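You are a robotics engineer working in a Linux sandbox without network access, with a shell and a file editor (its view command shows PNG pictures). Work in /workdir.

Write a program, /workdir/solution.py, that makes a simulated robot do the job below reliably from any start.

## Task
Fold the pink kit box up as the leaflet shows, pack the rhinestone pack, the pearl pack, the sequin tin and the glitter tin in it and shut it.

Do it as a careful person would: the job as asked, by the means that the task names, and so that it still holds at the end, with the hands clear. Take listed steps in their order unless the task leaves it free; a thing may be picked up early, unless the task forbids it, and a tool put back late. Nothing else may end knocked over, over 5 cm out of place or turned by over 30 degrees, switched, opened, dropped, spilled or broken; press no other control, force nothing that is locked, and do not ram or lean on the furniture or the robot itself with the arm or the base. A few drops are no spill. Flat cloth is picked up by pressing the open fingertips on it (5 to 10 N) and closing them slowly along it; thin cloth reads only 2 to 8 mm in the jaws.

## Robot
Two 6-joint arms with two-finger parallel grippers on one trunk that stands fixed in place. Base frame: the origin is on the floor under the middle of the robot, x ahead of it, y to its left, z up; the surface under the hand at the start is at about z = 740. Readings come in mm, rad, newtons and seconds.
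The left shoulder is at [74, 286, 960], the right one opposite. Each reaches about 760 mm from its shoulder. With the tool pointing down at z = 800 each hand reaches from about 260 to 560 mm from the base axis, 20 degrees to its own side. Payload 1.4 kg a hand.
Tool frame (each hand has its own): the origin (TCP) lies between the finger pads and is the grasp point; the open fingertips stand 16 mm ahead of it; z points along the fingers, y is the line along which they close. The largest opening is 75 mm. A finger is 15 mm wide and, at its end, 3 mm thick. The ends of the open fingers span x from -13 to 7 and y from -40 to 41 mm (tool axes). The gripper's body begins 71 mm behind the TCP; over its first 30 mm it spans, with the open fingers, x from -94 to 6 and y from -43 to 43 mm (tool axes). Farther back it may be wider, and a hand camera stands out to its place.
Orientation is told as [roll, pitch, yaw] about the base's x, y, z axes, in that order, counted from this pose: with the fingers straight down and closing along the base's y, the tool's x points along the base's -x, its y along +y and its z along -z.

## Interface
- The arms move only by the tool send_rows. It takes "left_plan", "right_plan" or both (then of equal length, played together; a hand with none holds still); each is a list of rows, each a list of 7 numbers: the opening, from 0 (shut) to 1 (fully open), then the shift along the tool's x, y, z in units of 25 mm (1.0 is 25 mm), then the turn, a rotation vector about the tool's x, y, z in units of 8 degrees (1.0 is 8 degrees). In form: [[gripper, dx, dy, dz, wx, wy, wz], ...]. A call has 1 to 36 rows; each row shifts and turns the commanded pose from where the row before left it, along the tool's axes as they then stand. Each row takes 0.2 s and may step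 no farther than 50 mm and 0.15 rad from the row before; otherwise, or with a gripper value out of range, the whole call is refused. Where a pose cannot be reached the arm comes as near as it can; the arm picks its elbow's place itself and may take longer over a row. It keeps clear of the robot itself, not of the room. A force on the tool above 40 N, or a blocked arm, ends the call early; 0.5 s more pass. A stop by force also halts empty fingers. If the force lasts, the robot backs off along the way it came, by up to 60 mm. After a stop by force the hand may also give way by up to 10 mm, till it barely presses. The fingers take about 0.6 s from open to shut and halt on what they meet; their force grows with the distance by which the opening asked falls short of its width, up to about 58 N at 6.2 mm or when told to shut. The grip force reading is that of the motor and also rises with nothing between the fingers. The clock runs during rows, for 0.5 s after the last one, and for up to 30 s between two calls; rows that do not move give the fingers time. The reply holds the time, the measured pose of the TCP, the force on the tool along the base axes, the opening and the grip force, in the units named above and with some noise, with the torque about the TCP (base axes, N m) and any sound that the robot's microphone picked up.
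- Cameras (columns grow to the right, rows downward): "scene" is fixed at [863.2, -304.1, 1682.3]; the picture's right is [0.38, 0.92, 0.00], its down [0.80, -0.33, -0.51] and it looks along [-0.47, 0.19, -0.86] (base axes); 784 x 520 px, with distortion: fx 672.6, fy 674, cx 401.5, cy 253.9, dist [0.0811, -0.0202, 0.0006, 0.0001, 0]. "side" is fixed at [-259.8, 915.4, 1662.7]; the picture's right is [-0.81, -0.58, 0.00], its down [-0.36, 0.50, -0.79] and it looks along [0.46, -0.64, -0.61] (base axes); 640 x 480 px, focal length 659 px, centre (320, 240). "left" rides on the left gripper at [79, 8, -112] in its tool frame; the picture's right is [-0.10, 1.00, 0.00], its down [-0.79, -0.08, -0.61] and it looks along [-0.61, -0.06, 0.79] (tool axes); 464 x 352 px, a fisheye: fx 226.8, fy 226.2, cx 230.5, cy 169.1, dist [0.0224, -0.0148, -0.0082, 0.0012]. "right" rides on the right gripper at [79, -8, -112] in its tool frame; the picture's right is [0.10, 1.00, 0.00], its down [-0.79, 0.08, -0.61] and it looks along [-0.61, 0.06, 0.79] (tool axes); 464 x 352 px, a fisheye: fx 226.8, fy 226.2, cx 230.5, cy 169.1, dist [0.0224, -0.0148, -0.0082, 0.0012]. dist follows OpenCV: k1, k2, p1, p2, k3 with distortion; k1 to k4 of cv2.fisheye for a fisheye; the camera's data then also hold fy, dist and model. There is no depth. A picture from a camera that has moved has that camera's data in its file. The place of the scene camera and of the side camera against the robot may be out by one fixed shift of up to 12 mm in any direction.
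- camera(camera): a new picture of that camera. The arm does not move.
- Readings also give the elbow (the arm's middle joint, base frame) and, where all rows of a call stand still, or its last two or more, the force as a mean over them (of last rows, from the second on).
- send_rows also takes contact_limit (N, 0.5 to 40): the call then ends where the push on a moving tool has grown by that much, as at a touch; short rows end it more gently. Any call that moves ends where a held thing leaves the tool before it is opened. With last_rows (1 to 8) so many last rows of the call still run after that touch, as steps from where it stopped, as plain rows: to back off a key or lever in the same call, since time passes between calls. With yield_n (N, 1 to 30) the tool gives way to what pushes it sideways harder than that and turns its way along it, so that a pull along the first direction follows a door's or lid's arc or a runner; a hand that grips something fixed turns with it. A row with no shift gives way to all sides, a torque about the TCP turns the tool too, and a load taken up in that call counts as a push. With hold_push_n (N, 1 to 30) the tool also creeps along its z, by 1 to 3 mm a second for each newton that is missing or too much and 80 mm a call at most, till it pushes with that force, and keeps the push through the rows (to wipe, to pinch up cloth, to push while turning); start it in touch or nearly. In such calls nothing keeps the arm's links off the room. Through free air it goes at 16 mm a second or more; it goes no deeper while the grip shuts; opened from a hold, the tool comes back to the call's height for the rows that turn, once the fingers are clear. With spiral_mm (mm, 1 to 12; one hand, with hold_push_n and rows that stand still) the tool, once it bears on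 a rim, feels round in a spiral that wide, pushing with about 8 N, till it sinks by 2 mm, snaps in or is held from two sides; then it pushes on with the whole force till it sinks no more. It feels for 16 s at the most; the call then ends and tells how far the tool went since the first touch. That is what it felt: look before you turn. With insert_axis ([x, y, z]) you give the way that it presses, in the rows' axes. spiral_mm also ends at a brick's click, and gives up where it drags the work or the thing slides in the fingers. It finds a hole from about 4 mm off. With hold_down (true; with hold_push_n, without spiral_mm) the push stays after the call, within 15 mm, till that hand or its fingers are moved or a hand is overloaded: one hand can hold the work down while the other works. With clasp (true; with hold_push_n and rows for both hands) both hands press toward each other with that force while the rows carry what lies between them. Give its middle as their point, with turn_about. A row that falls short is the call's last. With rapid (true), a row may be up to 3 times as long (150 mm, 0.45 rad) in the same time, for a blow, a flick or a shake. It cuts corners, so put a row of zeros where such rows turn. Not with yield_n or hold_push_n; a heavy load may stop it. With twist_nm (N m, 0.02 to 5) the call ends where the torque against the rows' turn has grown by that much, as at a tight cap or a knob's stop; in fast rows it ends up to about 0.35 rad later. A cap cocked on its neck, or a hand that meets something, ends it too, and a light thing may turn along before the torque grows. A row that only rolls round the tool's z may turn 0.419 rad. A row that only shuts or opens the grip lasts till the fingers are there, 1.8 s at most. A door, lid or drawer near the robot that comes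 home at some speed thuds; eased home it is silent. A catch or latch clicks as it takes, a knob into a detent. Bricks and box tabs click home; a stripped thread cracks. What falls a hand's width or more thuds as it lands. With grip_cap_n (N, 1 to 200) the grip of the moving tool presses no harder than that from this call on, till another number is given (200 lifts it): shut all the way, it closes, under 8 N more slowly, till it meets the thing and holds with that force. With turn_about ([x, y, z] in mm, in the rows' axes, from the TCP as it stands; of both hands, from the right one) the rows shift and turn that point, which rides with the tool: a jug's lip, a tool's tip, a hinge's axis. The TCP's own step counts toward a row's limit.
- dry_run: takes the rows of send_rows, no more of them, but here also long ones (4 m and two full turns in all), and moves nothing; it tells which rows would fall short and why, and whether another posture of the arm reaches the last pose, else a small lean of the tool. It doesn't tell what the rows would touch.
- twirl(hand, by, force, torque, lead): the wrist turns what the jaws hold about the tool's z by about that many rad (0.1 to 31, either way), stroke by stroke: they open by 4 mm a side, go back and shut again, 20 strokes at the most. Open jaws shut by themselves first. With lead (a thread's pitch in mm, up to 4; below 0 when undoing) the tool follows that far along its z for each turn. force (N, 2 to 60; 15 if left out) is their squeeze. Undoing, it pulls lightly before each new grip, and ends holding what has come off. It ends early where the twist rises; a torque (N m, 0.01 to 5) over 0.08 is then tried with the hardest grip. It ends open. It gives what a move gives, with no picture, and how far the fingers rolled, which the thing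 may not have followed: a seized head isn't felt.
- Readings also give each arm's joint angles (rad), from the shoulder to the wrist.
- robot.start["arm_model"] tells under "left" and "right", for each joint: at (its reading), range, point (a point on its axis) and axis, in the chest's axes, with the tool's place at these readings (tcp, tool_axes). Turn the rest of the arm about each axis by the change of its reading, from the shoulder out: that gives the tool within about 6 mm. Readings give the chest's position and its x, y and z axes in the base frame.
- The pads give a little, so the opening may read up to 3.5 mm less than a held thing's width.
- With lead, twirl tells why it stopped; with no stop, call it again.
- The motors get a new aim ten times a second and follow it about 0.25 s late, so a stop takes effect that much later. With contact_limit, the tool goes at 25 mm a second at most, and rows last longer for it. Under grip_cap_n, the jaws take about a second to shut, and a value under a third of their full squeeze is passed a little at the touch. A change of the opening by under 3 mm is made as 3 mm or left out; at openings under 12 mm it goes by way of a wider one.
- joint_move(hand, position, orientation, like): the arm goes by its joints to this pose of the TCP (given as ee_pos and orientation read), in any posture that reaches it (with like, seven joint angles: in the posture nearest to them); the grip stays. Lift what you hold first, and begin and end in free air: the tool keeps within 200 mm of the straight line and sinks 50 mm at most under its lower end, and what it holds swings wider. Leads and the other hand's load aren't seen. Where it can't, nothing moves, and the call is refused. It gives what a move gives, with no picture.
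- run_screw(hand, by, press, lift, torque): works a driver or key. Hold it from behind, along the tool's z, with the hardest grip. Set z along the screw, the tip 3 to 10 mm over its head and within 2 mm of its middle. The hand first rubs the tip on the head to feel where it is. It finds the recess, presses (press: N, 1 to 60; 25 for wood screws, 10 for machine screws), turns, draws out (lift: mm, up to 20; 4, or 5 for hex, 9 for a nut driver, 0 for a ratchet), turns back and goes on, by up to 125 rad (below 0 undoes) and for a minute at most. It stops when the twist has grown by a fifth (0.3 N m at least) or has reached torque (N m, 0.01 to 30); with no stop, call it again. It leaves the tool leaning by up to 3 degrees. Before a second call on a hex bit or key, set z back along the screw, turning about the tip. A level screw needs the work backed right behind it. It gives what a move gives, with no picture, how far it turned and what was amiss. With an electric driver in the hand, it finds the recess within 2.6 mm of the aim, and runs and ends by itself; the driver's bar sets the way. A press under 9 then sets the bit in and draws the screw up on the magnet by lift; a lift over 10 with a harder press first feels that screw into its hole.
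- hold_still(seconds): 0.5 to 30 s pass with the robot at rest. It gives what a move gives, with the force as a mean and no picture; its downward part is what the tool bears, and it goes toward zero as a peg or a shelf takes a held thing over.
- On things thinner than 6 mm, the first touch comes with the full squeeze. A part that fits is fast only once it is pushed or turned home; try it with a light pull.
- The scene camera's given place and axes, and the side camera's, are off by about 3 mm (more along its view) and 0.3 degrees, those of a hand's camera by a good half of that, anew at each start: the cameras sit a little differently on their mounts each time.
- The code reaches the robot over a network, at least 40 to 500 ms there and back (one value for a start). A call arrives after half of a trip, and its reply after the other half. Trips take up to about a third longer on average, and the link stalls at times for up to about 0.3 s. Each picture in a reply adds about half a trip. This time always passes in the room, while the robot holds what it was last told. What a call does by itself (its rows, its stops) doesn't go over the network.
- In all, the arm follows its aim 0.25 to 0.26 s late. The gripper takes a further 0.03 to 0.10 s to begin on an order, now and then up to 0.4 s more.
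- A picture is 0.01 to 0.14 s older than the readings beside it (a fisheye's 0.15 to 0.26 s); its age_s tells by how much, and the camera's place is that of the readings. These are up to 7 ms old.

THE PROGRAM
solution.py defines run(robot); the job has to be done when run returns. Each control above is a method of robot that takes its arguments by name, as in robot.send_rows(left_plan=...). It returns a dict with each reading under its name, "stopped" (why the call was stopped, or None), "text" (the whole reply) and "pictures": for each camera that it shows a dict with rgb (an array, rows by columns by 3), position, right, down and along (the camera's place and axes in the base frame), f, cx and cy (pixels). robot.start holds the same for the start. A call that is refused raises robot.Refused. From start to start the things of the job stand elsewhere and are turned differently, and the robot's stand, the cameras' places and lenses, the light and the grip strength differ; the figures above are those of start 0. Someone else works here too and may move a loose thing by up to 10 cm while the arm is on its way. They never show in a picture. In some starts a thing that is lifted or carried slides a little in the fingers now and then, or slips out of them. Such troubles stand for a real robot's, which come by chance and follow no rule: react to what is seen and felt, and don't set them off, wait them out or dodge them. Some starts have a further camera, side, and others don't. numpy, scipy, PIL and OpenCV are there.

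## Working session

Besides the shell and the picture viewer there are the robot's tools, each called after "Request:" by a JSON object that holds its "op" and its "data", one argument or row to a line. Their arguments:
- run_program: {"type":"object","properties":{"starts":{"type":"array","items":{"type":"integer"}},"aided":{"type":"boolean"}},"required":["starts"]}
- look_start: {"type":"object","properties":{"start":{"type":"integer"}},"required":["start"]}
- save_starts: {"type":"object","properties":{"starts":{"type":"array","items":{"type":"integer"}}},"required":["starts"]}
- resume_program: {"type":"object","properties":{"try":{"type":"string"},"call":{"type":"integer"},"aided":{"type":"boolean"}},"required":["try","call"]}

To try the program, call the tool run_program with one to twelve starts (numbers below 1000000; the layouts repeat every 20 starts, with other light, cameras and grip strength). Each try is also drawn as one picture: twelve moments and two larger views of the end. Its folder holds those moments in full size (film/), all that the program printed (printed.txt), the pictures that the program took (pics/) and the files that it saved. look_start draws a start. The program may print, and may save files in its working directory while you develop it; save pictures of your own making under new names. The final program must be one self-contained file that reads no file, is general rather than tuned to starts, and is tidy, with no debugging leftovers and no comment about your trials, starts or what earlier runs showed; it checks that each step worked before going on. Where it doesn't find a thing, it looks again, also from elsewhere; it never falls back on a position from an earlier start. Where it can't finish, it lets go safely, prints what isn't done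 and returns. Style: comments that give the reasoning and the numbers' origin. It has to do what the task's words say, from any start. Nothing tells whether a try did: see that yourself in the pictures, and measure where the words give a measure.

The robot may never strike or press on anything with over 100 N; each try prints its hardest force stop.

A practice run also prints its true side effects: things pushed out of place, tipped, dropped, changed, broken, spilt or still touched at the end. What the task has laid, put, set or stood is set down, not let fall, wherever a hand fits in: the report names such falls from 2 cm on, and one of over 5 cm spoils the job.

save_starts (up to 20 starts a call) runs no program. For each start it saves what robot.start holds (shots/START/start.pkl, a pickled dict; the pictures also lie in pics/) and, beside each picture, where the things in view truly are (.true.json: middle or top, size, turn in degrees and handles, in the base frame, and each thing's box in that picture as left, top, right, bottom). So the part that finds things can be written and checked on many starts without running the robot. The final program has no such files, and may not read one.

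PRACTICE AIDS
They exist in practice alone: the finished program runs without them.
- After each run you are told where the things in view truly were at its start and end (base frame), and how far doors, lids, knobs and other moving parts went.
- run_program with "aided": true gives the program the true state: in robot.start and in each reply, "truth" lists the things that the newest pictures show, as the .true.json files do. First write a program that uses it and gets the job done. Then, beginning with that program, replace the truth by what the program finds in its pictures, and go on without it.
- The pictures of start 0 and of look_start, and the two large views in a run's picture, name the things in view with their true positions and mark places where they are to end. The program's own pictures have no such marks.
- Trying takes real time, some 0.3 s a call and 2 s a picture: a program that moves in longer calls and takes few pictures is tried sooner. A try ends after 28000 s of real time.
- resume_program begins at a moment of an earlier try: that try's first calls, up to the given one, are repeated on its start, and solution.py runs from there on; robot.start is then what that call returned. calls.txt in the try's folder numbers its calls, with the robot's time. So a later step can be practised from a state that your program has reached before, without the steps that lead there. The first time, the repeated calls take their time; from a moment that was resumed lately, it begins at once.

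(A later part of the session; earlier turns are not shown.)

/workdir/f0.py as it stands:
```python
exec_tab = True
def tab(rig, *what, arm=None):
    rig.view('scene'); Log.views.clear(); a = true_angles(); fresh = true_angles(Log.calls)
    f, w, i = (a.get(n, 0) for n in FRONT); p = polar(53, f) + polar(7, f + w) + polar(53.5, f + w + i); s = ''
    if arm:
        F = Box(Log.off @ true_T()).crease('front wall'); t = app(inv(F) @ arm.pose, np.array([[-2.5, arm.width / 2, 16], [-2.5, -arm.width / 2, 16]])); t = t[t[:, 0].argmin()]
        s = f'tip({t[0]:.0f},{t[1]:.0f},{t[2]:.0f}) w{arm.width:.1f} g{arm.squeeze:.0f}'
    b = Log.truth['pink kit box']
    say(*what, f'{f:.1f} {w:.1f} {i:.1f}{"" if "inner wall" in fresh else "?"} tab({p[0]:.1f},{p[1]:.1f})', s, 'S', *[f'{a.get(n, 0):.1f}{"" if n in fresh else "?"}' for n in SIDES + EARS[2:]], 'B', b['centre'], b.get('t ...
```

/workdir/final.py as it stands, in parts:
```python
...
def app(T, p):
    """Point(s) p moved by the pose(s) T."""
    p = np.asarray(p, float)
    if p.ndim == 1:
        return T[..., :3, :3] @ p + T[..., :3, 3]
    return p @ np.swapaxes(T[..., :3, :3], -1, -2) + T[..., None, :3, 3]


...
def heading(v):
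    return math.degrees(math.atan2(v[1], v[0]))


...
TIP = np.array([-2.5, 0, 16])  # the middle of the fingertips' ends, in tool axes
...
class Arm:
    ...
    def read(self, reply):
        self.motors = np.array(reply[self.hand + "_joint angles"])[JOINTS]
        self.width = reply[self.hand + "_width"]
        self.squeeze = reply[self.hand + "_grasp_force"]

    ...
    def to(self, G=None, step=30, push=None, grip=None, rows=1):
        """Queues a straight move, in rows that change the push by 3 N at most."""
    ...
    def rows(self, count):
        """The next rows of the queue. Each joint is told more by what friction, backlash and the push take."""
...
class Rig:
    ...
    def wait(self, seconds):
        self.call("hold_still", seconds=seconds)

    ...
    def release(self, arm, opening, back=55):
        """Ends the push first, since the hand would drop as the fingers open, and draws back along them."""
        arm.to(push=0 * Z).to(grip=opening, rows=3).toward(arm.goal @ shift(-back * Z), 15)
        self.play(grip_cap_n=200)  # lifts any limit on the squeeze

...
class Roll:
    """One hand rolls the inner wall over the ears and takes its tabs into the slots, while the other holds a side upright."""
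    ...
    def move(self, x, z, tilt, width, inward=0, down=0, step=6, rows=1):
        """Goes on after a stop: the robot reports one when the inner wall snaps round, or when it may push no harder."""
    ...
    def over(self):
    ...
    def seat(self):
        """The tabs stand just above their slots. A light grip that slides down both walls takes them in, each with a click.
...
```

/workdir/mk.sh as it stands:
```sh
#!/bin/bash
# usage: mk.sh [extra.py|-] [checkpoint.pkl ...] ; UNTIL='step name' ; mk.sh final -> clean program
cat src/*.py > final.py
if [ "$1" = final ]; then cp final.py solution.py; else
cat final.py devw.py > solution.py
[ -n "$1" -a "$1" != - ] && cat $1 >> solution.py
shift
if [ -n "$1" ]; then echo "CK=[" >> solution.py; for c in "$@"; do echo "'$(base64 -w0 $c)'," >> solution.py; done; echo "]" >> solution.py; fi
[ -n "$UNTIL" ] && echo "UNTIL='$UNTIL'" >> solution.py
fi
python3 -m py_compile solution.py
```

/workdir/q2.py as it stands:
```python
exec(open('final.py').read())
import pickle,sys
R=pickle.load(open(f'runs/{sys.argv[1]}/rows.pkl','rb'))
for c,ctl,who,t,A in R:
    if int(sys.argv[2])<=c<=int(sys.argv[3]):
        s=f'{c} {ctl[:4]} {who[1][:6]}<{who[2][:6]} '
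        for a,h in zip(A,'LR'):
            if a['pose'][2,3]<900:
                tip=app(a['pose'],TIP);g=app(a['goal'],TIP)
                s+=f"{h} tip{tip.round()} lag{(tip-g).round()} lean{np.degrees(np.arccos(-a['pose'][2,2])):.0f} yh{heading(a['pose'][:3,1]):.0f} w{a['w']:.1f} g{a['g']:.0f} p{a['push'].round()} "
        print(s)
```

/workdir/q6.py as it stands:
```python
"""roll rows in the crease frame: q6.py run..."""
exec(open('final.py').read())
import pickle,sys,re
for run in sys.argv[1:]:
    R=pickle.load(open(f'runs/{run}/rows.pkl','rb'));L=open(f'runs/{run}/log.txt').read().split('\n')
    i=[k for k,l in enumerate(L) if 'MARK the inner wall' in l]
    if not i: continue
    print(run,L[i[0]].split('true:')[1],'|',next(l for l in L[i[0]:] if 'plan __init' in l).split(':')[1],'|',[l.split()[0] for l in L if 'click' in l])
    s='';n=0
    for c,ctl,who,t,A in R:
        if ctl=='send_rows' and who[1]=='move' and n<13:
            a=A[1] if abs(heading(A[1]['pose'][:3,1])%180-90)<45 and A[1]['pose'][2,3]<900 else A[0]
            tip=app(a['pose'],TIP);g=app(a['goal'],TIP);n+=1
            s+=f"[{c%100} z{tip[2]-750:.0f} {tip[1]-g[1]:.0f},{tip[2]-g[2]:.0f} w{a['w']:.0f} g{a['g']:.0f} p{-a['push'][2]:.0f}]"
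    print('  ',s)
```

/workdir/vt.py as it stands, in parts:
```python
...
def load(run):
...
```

```bash
cd /workdir && cat f0.py > f4.py; cat >> f4.py <<'EOF'
def EXTRA(rig):
    roll = Roll(rig, 'right side'); roll.over(); arm = roll.arm
    _rel = rig.release; rig.release = lambda *a: None
    roll.seat(); tab(rig, 'seated', arm=arm); rig.release = _rel
    roll.move(-10.5, 22, 0, 14, rows=3); tab(rig, 'open', arm=arm)
    roll.move(-13.5, 72, 0, 20); tab(rig, 'up', arm=arm)
    for force, secs in ((10, 1), (20, 1), (20, 20)):
        roll.move(-4.5, 66, 0, 0, rows=4); roll.move(-4.5, 55, 0, 0, 0, 3, step=3); roll.move(-4.5, 54, 0, 0, 0, force); rig.wait(secs); tab(rig, 'pressed', force, secs, arm=arm)
        arm.to(push=0 * Z); roll.move(-4.5, 70, 0, 0); rig.wait(3); tab(rig, 'free', arm=arm)
    rig.wait(30); tab(rig, 'later')
    rig.release(roll.holder.arm, 28); rig.wait(30); tab(rig, 'later')
EOF
./mk.sh f4.py runs/066_start71/ck_436.pkl
```

```text
(no output)
```

Request:
{"op": "resume_program", "data": {
  "try": "066_start71",
  "call": 436,
  "aided": true
}}

```text
start 71: the program ran to its end; ended at 1324 s after 91 calls; force stops 0; side effects: none; picture: runs/072_start71/film.png
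truly, at the start (base frame, mm): pink kit box middle [324.0, 164.0, 750.0], turned 0.0 degrees; rhinestone pack middle [209.0, -123.0, 758.0], turned 90.0 degrees; pink kit box inside top [324.0, 165.0, 752.0], turned 0.0 degrees; pearl pack middle [244.0, -227.0, 758.0], turned 128.0 degrees; sequin tin middle [465.0, -60.0, 758.0], turned 7.0 degrees; glitter tin middle [196.0, -34.0, 758.0], turned -149.0 degrees; teal project board middle [324.0, 165.0, 744.0], turned -90.0 degrees; pink kit box front wall middle [323.0, 50.0, 750.0], turned to -0.0 degrees (shut 90.0, open 0.0); pink kit box left side middle [216.0, 164.0, 750.0], turned to -0.0 degrees (shut 90.0, open 0.0); pink kit box wall top middle [323.0, 20.0, 750.0], turned to -0.0 degrees (shut 90.0, open 0.0); pink kit box right side middle [432.0, 163.0, 750.0], turned to -0.0 degrees (shut 90.0, open 0.0); pink kit box left front ear middle [215.0, 52.0, 750.0], turned to -0.0 degrees (shut 90.0, open 0.0); pink kit box back wall middle [325.0, 277.0, 750.0], turned to -0.0 degrees (shut 90.0, open 0.0); pink kit box right front ear middle [431.0, 50.0, 750.0], turned to -0.0 degrees (shut 90.0, open 0.0); pink kit box inner wall middle [323.0, -9.0, 750.0], turned to -0.0 degrees (shut 90.0, open 0.0); pink kit box left back ear middle [217.0, 277.0, 750.0], turned to 0.0 degrees (shut 90.0, open 0.0)
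truly, at the end (base frame, mm): pink kit box middle [373.0, 180.0, 750.0], turned 0.0 degrees; rhinestone pack middle [209.0, -123.0, 758.0], turned 90.0 degrees; pink kit box inside top [373.0, 182.0, 752.0], turned 0.0 degrees; pearl pack middle [244.0, -227.0, 758.0], turned 128.0 degrees; sequin tin middle [466.0, -60.0, 758.0], turned 7.0 degrees; glitter tin middle [450.0, -173.0, 758.0], turned 141.0 degrees; pink kit box inner wall middle [374.0, 79.0, 803.0], turned to 63.7 degrees (shut 90.0, open 0.0); pink kit box right back ear middle [428.0, 260.0, 779.0], turned to 97.1 degrees (shut 90.0, open 0.0); pink kit box wall top middle [374.0, 55.0, 789.0], turned to 50.5 degrees (shut 90.0, open 0.0); pink kit box front wall middle [374.0, 74.0, 768.0], turned to 41.9 degrees (shut 90.0, open 0.0); pink kit box right front ear middle [428.0, 97.0, 779.0], turned to 88.7 degrees (shut 90.0, open 0.0); pink kit box left front ear middle [319.0, 96.0, 780.0], turned to 87.7 degrees (shut 90.0, open 0.0); pink kit box right side middle [457.0, 181.0, 777.0], turned to 86.2 degrees (shut 90.0, open 0.0); pink kit box back wall middle [373.0, 294.0, 750.0], turned to 0.0 degrees (shut 90.0, open 0.0); teal project board middle [324.0, 166.0, 744.0], turned -90.0 degrees; pink kit box left side middle [289.0, 180.0, 777.0], turned to 84.4 degrees (shut 90.0, open 0.0)
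truly, parts that move: pink kit box front wall turns from 90 (shut) to 0 (open) degrees: -0 at the start, -0 to 90.7 on the way, 41.9 at the end; pink kit box left side turns from 90 (shut) to 0 (open) degrees: -0 at the start, -0 to 90.2 on the way, 84.4 at the end; pink kit box wall top turns from 90 (shut) to 0 (open) degrees: -0 at the start, -0 to 91.7 on the way, 50.5 at the end; pink kit box right side turns from 90 (shut) to 0 (open) degrees: -0 at the start, -0 to 91.6 on the way, 86.2 at the end; pink kit box left front ear turns from 90 (shut) to 0 (open) degrees: -0 at the start, -0 to 98 on the way, 87.7 at the end; pink kit box back wall turns from 90 (shut) to 0 (open) degrees: -0 at the start, -0.5 to 1.2 on the way, 0 at the end; pink kit box right front ear turns from 90 (shut) to 0 (open) degrees: -0 at the start, -0 to 95.1 on the way, 88.7 at the end; pink kit box inner wall turns from 90 (shut) to 0 (open) degrees: -0 at the start, -0 to 109.4 on the way, 63.7 at the end
```

```bash
cd /workdir; cut -c1-200 runs/072_start71/log.txt
```

```text
[436 0s]  plan __init__: r 16 -1 20 right side
[447 1100s] STOP stopped in row 4 (right hand): the held thing left the tool; the commanded pose is now the measured one @ move<over<EXTRA<run
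[459 1127s] STOP stopped in row 8 (right hand): the held thing left the tool; the commanded pose is now the measured one @ move<seat<EXTRA<run
[494 1188s] seated 89.8 75.6 104.6 tab(-6.6,1.3) tip(-10,11,40) w8.8 g31 S 88.6 88.6 89.7 89.7 B [373.0, 179.0, 751.0] 0
[496 1190s] open 89.2 73.2 98.7 tab(-14.2,2.3) tip(-12,12,34) w12.2 g2 S 88.2 88.3 89.6 89.6 B [373.0, 179.0, 750.0] 0
[498 1193s] up 52.3 50.4 63.1 tab(-21.0,61.9) tip(-10,12,70) w18.7 g0 S 84.5 88.0 87.8 89.4 B [373.0, 180.0, 750.0] 0
[503 1201s] pressed 10 1 50.5 53.4 65.9 tab(-20.6,57.2) tip(-0,10,53) w0.0 g42 S 88.5 88.4 88.8 89.3 B [372.0, 180.0, 750.0] 0
[506 1208s] free 50.6 50.6 63.8 tab(-19.4,61.7) tip(-1,12,67) w0.0 g42 S 84.5 88.2 89.0 89.6 B [373.0, 180.0, 750.0] 0
[511 1215s] pressed 20 1 48.3 54.3 66.1 tab(-18.7,56.9) tip(2,8,50) w0.0 g42 S 88.8 88.9 89.6 89.0 B [373.0, 180.0, 750.0] 0
[514 1223s] free 48.3 50.6 63.8 tab(-16.9,62.4) tip(-2,13,69) w0.0 g43 S 84.5 88.3 89.6 89.4 B [373.0, 180.0, 750.0] 0
[519 1249s] pressed 20 20 40.9 56.8 66.5 tab(-12.4,56.2) tip(5,9,48) w0.0 g42 S 90.2 89.5 86.7 88.6 B [373.0, 180.0, 750.0] 0
[522 1257s] free 41.9 50.6 63.8 tab(-9.8,63.9) tip(0,15,70) w0.0 g43 S 84.5 88.6 87.7 88.7 B [373.0, 181.0, 750.0] 0
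[524 1288s] later 41.9 50.6 63.8 tab(-9.8,63.9)  S 84.5 88.5 87.7 88.7 B [373.0, 181.0, 750.0] 0
[527 1323s] later 41.9 50.5 63.7 tab(-9.8,64.1)  S 84.4 86.2 87.7 88.7 B [373.0, 180.0, 750.0] 0
```

```bash
cd /workdir && python3 q2.py 072_start71 450 494 | sed -E 's/L tip\[([^]]*)\] lag\[([^]]*)\].* R tip/L(\2) R/; s/lean[0-9]+ yh[0-9]+//' | cut -c1-140; python3 q6.py 071_start60 071_start62 071_start69 071_start70 071_start75 071_start77 071_start91 | sed -E 's/^ .*(\[[0-9]+ z[0-9-]+ [0-9,-]+ w[89] g[0-9]+ p3\])/   \1/'
```

```text
450 send hold<move L(-4.  2. -5.) R[374.  91. 752.] lag[-1.  1.  0.]  w19.6 g0 p[0. 0. 0.] 
451 send move<over L(-4.  2. -6.) R[375.  89. 752.] lag[-3.  1. -7.]  w8.7 g29 p[ 0. -0. -3.] 
452 hold over<EXTRA L(-4.  2. -6.) R[375.  89. 752.] lag[-3.  1. -7.]  w8.7 g29 p[ 0. -0. -3.] 
453 send move<seat L(-4.  2. -6.) R[378.  89. 764.] lag[-0.  1. -5.]  w12.6 g0 p[ 0. -0.  0.] 
454 send move<seat L(-4.  2. -6.) R[377.  88. 786.] lag[-1.  0. -5.]  w12.6 g0 p[ 0. -0.  0.] 
455 send move<seat L(-4.  2. -6.) R[377.  90. 787.] lag[-1.  2. -4.]  w8.8 g30 p[ 0. -0.  0.] 
456 send move<seat L(-4.  2. -6.) R[377.  88. 768.] lag[-1.  0. -1.]  w12.8 g0 p[ 0. -0.  0.] 
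457 send move<seat L(-4.  2. -6.) R[379.  90. 781.] lag[  1.   3. -10.]  w13.1 g2 p[ 0. -0.  0.] 
458 send move<seat L(-5.  2. -6.) R[379.  90. 782.] lag[ 0.  2. -9.]  w9.4 g14 p[ 0. -0.  0.] 
459 send move<seat L(-3.  0. -4.) R[372.  90. 753.] lag[ -6.   2. -22.]  w9.2 g11 p[  0.  -0. -21.] 
460 join play<move L(0. 0. 0.) R[372.  90. 753.] lag[-0.  0. -0.]  w9.2 g11 p[0. 0. 0.] 
461 join play<move L(-0. -1. -0.) R[373.  90. 753.] lag[ 1. -0. -0.]  w9.2 g11 p[0. 0. 0.] 
462 hold seat<EXTRA L(0. 0. 0.) R[372.  90. 753.] lag[0. 0. 0.]  w9.2 g11 p[0. 0. 0.] 
463 send hold<move L(-4.  2. -6.) R[373.  89. 752.] lag[ 1. -1. -0.]  w9.2 g11 p[0. 0. 0.] 
464 send move<seat L(-4.  2. -6.) R[377.  88. 765.] lag[-1. -0. -4.]  w15.1 g0 p[ 0. -0.  0.] 
465 send move<seat L(-4.  2. -6.) R[377.  88. 787.] lag[-1. -0. -4.]  w15.1 g0 p[ 0. -0.  0.] 
466 send move<seat L(-4.  2. -6.) R[378.  89. 788.] lag[-0.  1. -3.]  w9.5 g5 p[ 0. -0.  0.] 
467 send move<seat L(-4.  2. -6.) R[377.  87. 769.] lag[-1. -0.  0.]  w14.6 g0 p[ 0. -0.  0.] 
468 send move<seat L(-4.  2. -6.) R[378.  88. 785.] lag[-0.  0. -7.]  w14.6 g0 p[ 0. -0.  0.] 
469 send move<seat L(-4.  2. -6.) R[381.  90. 791.] lag[2. 2. 0.]  w8.8 g30 p[ 0. -0.  0.] 
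470 send move<seat L(-4.  2. -6.) R[379.  88. 769.] lag[1. 1. 0.]  w12.8 g0 p[ 0. -0.  0.] 
471 send move<seat L(-4.  2. -6.) R[379.  88. 786.] lag[ 1.  0. -5.]  w12.8 g0 p[ 0. -0.  0.] 
472 send move<seat L(-4.  2. -6.) R[380.  90. 790.] lag[ 2.  2. -1.]  w8.7 g55 p[ 0. -0.  0.] 
473 send move<seat L(-4.  2. -6.) R[378.  87. 769.] lag[ 0. -1. -0.]  w13.8 g0 p[ 0. -0.  0.] 
474 send move<seat L(-4.  2. -6.) R[379.  88. 786.] lag[ 1. -0. -5.]  w13.8 g0 p[ 0. -0.  0.] 
475 send move<seat L(-4.  2. -6.) R[379.  89. 787.] lag[ 1.  1. -4.]  w10.7 g0 p[ 0. -0.  0.] 
476 send move<seat L(-4.  2. -6.) R[378.  88. 769.] lag[-0.  0. -0.]  w13.8 g0 p[ 0. -0.  0.] 
477 send move<seat L(-4.  2. -6.) R[379.  88. 787.] lag[ 1.  0. -4.]  w13.8 g0 p[ 0. -0.  0.] 
478 send move<seat L(-4.  2. -6.) R[379.  89. 788.] lag[ 1.  1. -3.]  w8.7 g55 p[ 0. -0.  0.] 
479 send move<seat L(-4.  2. -6.) R[377.  87. 766.] lag[-1. -1. -3.]  w13.6 g0 p[ 0. -0.  0.] 
480 send move<seat L(-4.  2. -6.) R[378.  88. 789.] lag[-0.  1. -2.]  w13.6 g0 p[ 0. -0.  0.] 
481 send move<seat L(-4.  2. -6.) R[379.  89. 789.] lag[ 0.  1. -2.]  w10.5 g0 p[ 0. -0.  0.] 
482 send move<seat L(-4.  2. -6.) R[378.  87. 768.] lag[-0. -1. -1.]  w13.8 g0 p[ 0. -0.  0.] 
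483 send move<seat L(-4.  2. -6.) R[379.  87. 786.] lag[ 1. -0. -5.]  w13.8 g0 p[ 0. -0.  0.] 
484 send move<seat L(-4.  2. -6.) R[378.  90. 788.] lag[ 0.  2. -3.]  w8.7 g54 p[ 0. -0.  0.] 
485 send move<seat L(-4.  2. -6.) R[379.  87. 767.] lag[ 1. -0. -2.]  w13.6 g0 p[ 0. -0.  0.] 
486 send move<seat L(-4.  2. -6.) R[379.  88. 786.] lag[ 1.  0. -5.]  w13.6 g1 p[ 0. -0.  0.] 
487 send move<seat L(-4.  2. -6.) R[380.  90. 790.] lag[ 2.  2. -1.]  w10.5 g0 p[ 0. -0.  0.] 
488 send move<seat L(-4.  2. -6.) R[379.  88. 768.] lag[ 1.  0. -1.]  w13.6 g0 p[ 0. -0.  0.] 
489 send move<seat L(-4.  2. -6.) R[380.  89. 788.] lag[ 1.  1. -3.]  w13.8 g0 p[ 0. -0.  0.] 
490 send move<seat L(-4.  2. -6.) R[379.  89. 788.] lag[ 1.  2. -3.]  w9.5 g5 p[ 0. -0.  0.] 
491 send move<seat L(-4.  2. -6.) R[378.  86. 767.] lag[-1. -1. -2.]  w14.6 g0 p[ 0. -0.  0.] 
492 send move<seat L(-4.  2. -6.) R[378.  87. 787.] lag[-0. -1. -4.]  w14.6 g0 p[ 0. -0.  0.] 
493 send move<seat L(-4.  2. -6.) R[379.  89. 790.] lag[ 1.  2. -1.]  w8.8 g31 p[ 0. -0.  0.] 
071_start60  fw50 wt9 ls84 lfe88 lbe94 rs80 rfe90 rbe93 |  r 10 -1 0 right side | ['[467']
   [59 z-2 1,-9 w9 g35 p3][61 z15 2,-1 w12 g0 p-0][62 z36 1,-3 w12 g0 p-0][63 z40 3,2 w13 g2 p-0][64 z30 5,13 w13 g2 p-0][65 z36 3,-3 w13 g2 p-0]
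071_start62  fw50 wt10 iw4 ls82 lfe94 lbe93 rs80 rfe93 rbe87 |  r 9 -1 0 right side | ['[602']
   [11 z0 1,-6 w9 g17 p3][13 z14 0,-2 w13 g0 p-0][14 z35 -1,-3 w13 g0 p-0][15 z38 1,-1 w9 g29 p-0][16 z31 2,15 w13 g3 p-0][17 z34 1,-5 w13 g4 p-0]
071_start69  fw50 wt10 iw4 ls83 lfe94 lbe93 rs77 rfe93 rbe89 |  r 19 -1 0 right side | ['[511']
   [3 z1 1,-6 w8 g44 p3][5 z14 1,-3 w14 g0 p-0][6 z36 1,-3 w14 g0 p-0][7 z40 0,2 w9 g28 p-0][8 z30 3,13 w14 g6 p-0]
071_start70  fw49 wt10 iw4 ls84 lfe92 lbe94 rs71 rfe87 rbe95 |  r 8 -1 0 right side | ['[533']
   [8 z-0 2,-7 w8 g52 p3][10 z14 2,-2 w13 g1 p-0][11 z31 4,-8 w14 g2 p-0][12 z32 2,-7 w9 g6 p-0][13 z16 2,-7 w10 g8 p12][15 z13 1,-3 w14 g0 p-0]
071_start75  fw50 wt10 iw4 ls84 lfe94 lbe92 rs73 rfe87 rbe96 |  r 7 -1 0 right side | ['[508']
   [70 z-1 -0,-8 w8 g57 p3][72 z15 1,-1 w14 g0 p-0][73 z37 -1,-1 w14 g0 p-0][74 z39 -0,1 w9 g31 p-0][75 z27 2,11 w14 g2 p-0][76 z32 2,-7 w14 g2 p-0]
071_start77  fw50 wt10 iw4 ls84 lfe96 lbe96 rs79 rfe94 rbe94 |  r 7 -1 0 right side | ['[543']
   [15 z1 1,-5 w9 g18 p3][17 z16 2,-0 w14 g0 p-0][18 z36 0,-2 w14 g0 p-0][19 z38 1,-0 w9 g30 p-0][20 z31 2,14 w12 g4 p-0]
071_start91  fw50 wt7 iw4 ls80 lfe92 lbe93 rs86 rfe96 rbe96 |  r 3 -1 0 left side | ['[562']
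   [42 z2 3,-4 w9 g55 p3][44 z12 5,-5 w14 g2 p-0][45 z28 4,-11 w14 g2 p-0][46 z34 4,-4 w9 g55 p-0][50 z22 6,5 w14 g4 p-0][51 z27 4,-11 w14 g3 p-0]
```

```bash
cd /workdir && cat > q7.py <<'EOF'
"""seat rows: q7.py run..."""
exec(open('final.py').read())
import pickle,sys,re
for run in sys.argv[1:]:
    R=pickle.load(open(f'runs/{run}/rows.pkl','rb'));L=open(f'runs/{run}/log.txt').read().split('\n')
    clicks=[int(l.split()[0][1:]) for l in L if 'heard' in l]
    s=''
    for c,ctl,who,t,A in R:
        if ctl=='send_rows' and 'seat' in who[:3] and who[1]!='release':
            a=A[1] if abs(heading(A[1]['pose'][:3,1])%180-90)<45 and A[1]['pose'][2,3]<900 else A[0]
            tip=app(a['pose'],TIP);g=app(a['goal'],TIP)
            s+=f"[z{tip[2]-750:.0f}({tip[2]-g[2]:.0f}) w{a['w']:.1f} g{a['g']:.0f}"+(f" p{-a['push'][2]:.0f}" if a['push'].any() else '')+(' CLICK' if c in clicks else '')+']'
        elif c in clicks: s+=f' CLICK in {who[:2]}'
    print(run,s)
EOF
python3 q7.py 071_start60 071_start62 071_start69 071_start70 071_start75 071_start76 071_start77 071_start91 065_start43 062_start44 062_start52 062_start45
```

```text
071_start60 [z15(-1) w12.5 g0][z36(-3) w12.5 g0][z40(2) w13.2 g2][z30(13) w13.2 g2][z36(-3) w13.2 g2][z37(-1) w9.2 g14][z21(-1) w9.6 g16 p22 CLICK]
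071_start62 [z14(-2) w12.9 g0][z35(-3) w12.9 g0][z38(-1) w8.6 g29][z31(15) w12.9 g3][z34(-5) w12.9 g4][z38(-1) w10.1 g26][z24(8) w14.0 g1][z31(-8) w14.0 g2][z32(-6) w9.8 g9][z26(3) w9.4 g7 p15][z22(5) w14.0 g2][z31(-8) w14.0 g2][z33(-5) w9.8 g8][z17(-5) w10.1 g10 p15][z16(-1) w14.0 g0][z29(-10) w14.4 g2][z28(-11) w8.6 g50][z19(2) w14.0 g1][z28(-10) w14.0 g2][z28(-10) w8.6 g48][z17(0) w14.4 g0][z31(-7) w15.2 g2][z31(-7) w10.9 g6][z26(9) w13.7 g2][z31(-7) w13.7 g2][z35(-3) w10.5 g15][z6(-16) w10.1 g2 p23][z13(-4) w14.0 g0][z35(-4) w14.0 g0][z39(0) w10.5 g0][z16(-0) w13.7 g0][z35(-3) w13.7 g0][z36(-3) w10.5 g0][z16(-1) w13.7 g0][z35(-3) w13.7 g0][z38(-0) w9.0 g24][z-4(-26) w9.8 g0 p26][z1(-15) w13.7 g0][z35(-4) w13.7 g0][z36(-2) w10.1 g2][z14(-3) w13.7 g1][z36(-3) w13.7 g0][z39(-1) w9.0 g28][z18(0) w12.9 g0][z34(-6) w12.9 g0][z38(-2) w9.8 g1][z20(2) w12.9 g1][z34(-6) w12.9 g0][z37(-3) w9.4 g9][z16(-8) w9.8 g10 p16 CLICK]
071_start69 [z14(-3) w13.5 g0][z36(-3) w13.5 g0][z40(2) w8.7 g28][z30(13) w13.5 g6][z35(-4) w13.5 g5][z34(-4) w9.9 g11][z7(-16) w9.3 g7 p18 CLICK]
071_start70 [z14(-2) w13.4 g1][z31(-8) w14.1 g2][z32(-7) w9.3 g6][z16(-7) w9.6 g8 p12][z13(-3) w14.4 g0][z37(-1) w14.4 g0][z39(1) w9.0 g28][z17(1) w12.8 g0][z35(-3) w12.8 g0][z36(-2) w9.0 g52][z17(0) w14.1 g0][z37(-2) w13.8 g0][z38(-0) w9.9 g0][z17(0) w13.1 g0][z37(-1) w13.1 g0][z40(1) w10.2 g0][z17(1) w14.1 g1][z37(-1) w14.1 g1][z40(1) w9.0 g30][z19(2) w12.8 g0][z37(-2) w12.8 g0][z40(1) w9.3 g10][z15(-8) w9.6 g10 p16 CLICK]
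071_start75 [z15(-1) w14.4 g0][z37(-1) w14.4 g0][z39(1) w8.6 g31][z27(11) w14.4 g2][z32(-7) w14.4 g2][z35(-3) w11.5 g0][z22(5) w13.9 g2][z30(-8) w14.2 g2][z37(-2) w10.3 g2][z26(10) w14.2 g2][z31(-8) w14.2 g2][z30(-8) w8.6 g47][z26(9) w13.0 g2][z31(-8) w13.0 g2][z31(-8) w12.0 g3][z25(8) w12.2 g5][z30(-9) w12.2 g5][z31(-8) w8.9 g25][z22(5) w12.2 g8][z36(-3) w14.2 g0][z39(0) w8.6 g31][z31(14) w12.2 g3][z33(-5) w12.2 g3][z33(-5) w9.6 g4][z17(0) w14.4 g0][z33(-5) w12.7 g3][z33(-6) w10.3 g17][z-1(-24) w9.6 g13 p25 CLICK]
071_start76 [z10(-8) w14.2 g1][z26(-14) w14.4 g2][z27(-13) w9.1 g8][z7(-17) w9.4 g9 p14][z8(-9) w15.1 g0][z36(-4) w15.1 g0][z40(1) w8.6 g31][z25(7) w15.4 g0][z35(-5) w13.7 g2][z34(-6) w9.1 g6][z24(6) w15.4 g1][z35(-5) w12.7 g3][z35(-5) w8.9 g25][z25(7) w14.2 g2][z36(-4) w14.4 g2][z36(-3) w9.1 g8][z15(-9) w9.4 g9 p14][z11(-7) w13.2 g0][z37(-3) w13.2 g0][z41(2) w8.6 g32][z26(9) w15.1 g1][z35(-5) w14.4 g2][z37(-3) w9.1 g6][z26(9) w15.6 g3][z35(-5) w13.0 g3][z35(-5) w8.9 g20][z22(-2) w9.4 g22 p25][z16(-2) w15.1 g0][z36(-4) w15.1 g0][z37(-3) w9.4 g7][z5(-19) w9.6 g8 p14][z5(-12) w13.2 g0][z36(-4) w13.2 g0][z38(-1) w9.4 g8][z8(-15) w9.4 g6 p15][z8(-10) w13.2 g0][z34(-5) w13.2 g0][z40(-0) w9.4 g10][z13(-11) w9.6 g9 p16 CLICK]
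071_start77 [z16(-0) w13.7 g0][z36(-2) w13.7 g0][z38(-0) w8.7 g30][z31(14) w12.3 g4][z34(-5) w12.3 g5][z34(-5) w9.1 g10][z29(7) w8.5 g57 p17][z19(3) w14.3 g4][z26(-12) w13.9 g2][z27(-11) w9.4 g5][z22(5) w12.9 g7][z26(-12) w12.7 g6][z27(-12) w8.5 g47][z21(4) w13.8 g2][z28(-10) w13.9 g2][z32(-7) w9.5 g8][z16(-7) w9.5 g8 p15 CLICK]
071_start91 [z12(-5) w14.0 g2][z28(-11) w14.0 g2][z34(-4) w8.6 g55][z22(5) w14.0 g4][z27(-11) w14.0 g3][z31(-8) w14.0 g0][z23(6) w14.0 g2][z31(-8) w14.0 g2][z32(-6) w9.0 g28][z23(7) w14.4 g1][z32(-7) w14.0 g2][z32(-6) w10.9 g17][z-1(-23) w9.4 g4 p25 CLICK]
065_start43 [z8(-9) w12.7 g2][z31(-10) w13.0 g2][z35(-6) w8.6 g30][z22(-3) w8.6 g30 p21][z24(7) w13.2 g1][z33(-8) w13.0 g2][z33(-8) w9.1 g8][z13(-12) w9.4 g8 p14][z14(-3) w15.4 g0][z38(-3) w15.4 g0][z39(-2) w9.1 g14][z-0(-25) w9.4 g10 p21][z6(-11) w15.1 g0][z37(-4) w15.1 g0][z38(-3) w8.9 g30][z31(6) w8.9 g31 p21][z17(1) w14.4 g0][z38(-1) w14.4 g0][z40(1) w9.1 g12][z10(-14) w9.4 g9 p19 CLICK]
062_start44 [z14(-3) w13.7 g0][z38(-3) w13.7 g0][z39(-2) w9.1 g22][z31(6) w9.1 g24 p21 CLICK]
062_start52 [z13(-3) w13.5 g0][z36(-4) w13.5 g0][z36(-4) w8.9 g32][z26(2) w8.9 g32 p26][z28(12) w13.2 g2][z37(-3) w13.2 g2][z37(-3) w12.5 g3][z23(-0) w12.9 g5 p8][z19(3) w14.2 g3][z29(-10) w13.9 g2][z36(-4) w9.2 g10][z23(-1) w9.6 g12 p16][z18(3) w12.2 g0][z36(-4) w12.2 g0][z40(-0) w8.9 g34][z27(3) w8.9 g34 p26][z16(-0) w14.5 g0][z35(-4) w14.5 g0][z37(-3) w9.2 g13][z15(-9) w9.6 g12 p21 CLICK]
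062_start45 [z11(-3) w12.8 g1][z29(-9) w12.8 g2][z31(-7) w8.6 g37][z0(-22) w9.0 g11 p26 CLICK]
```

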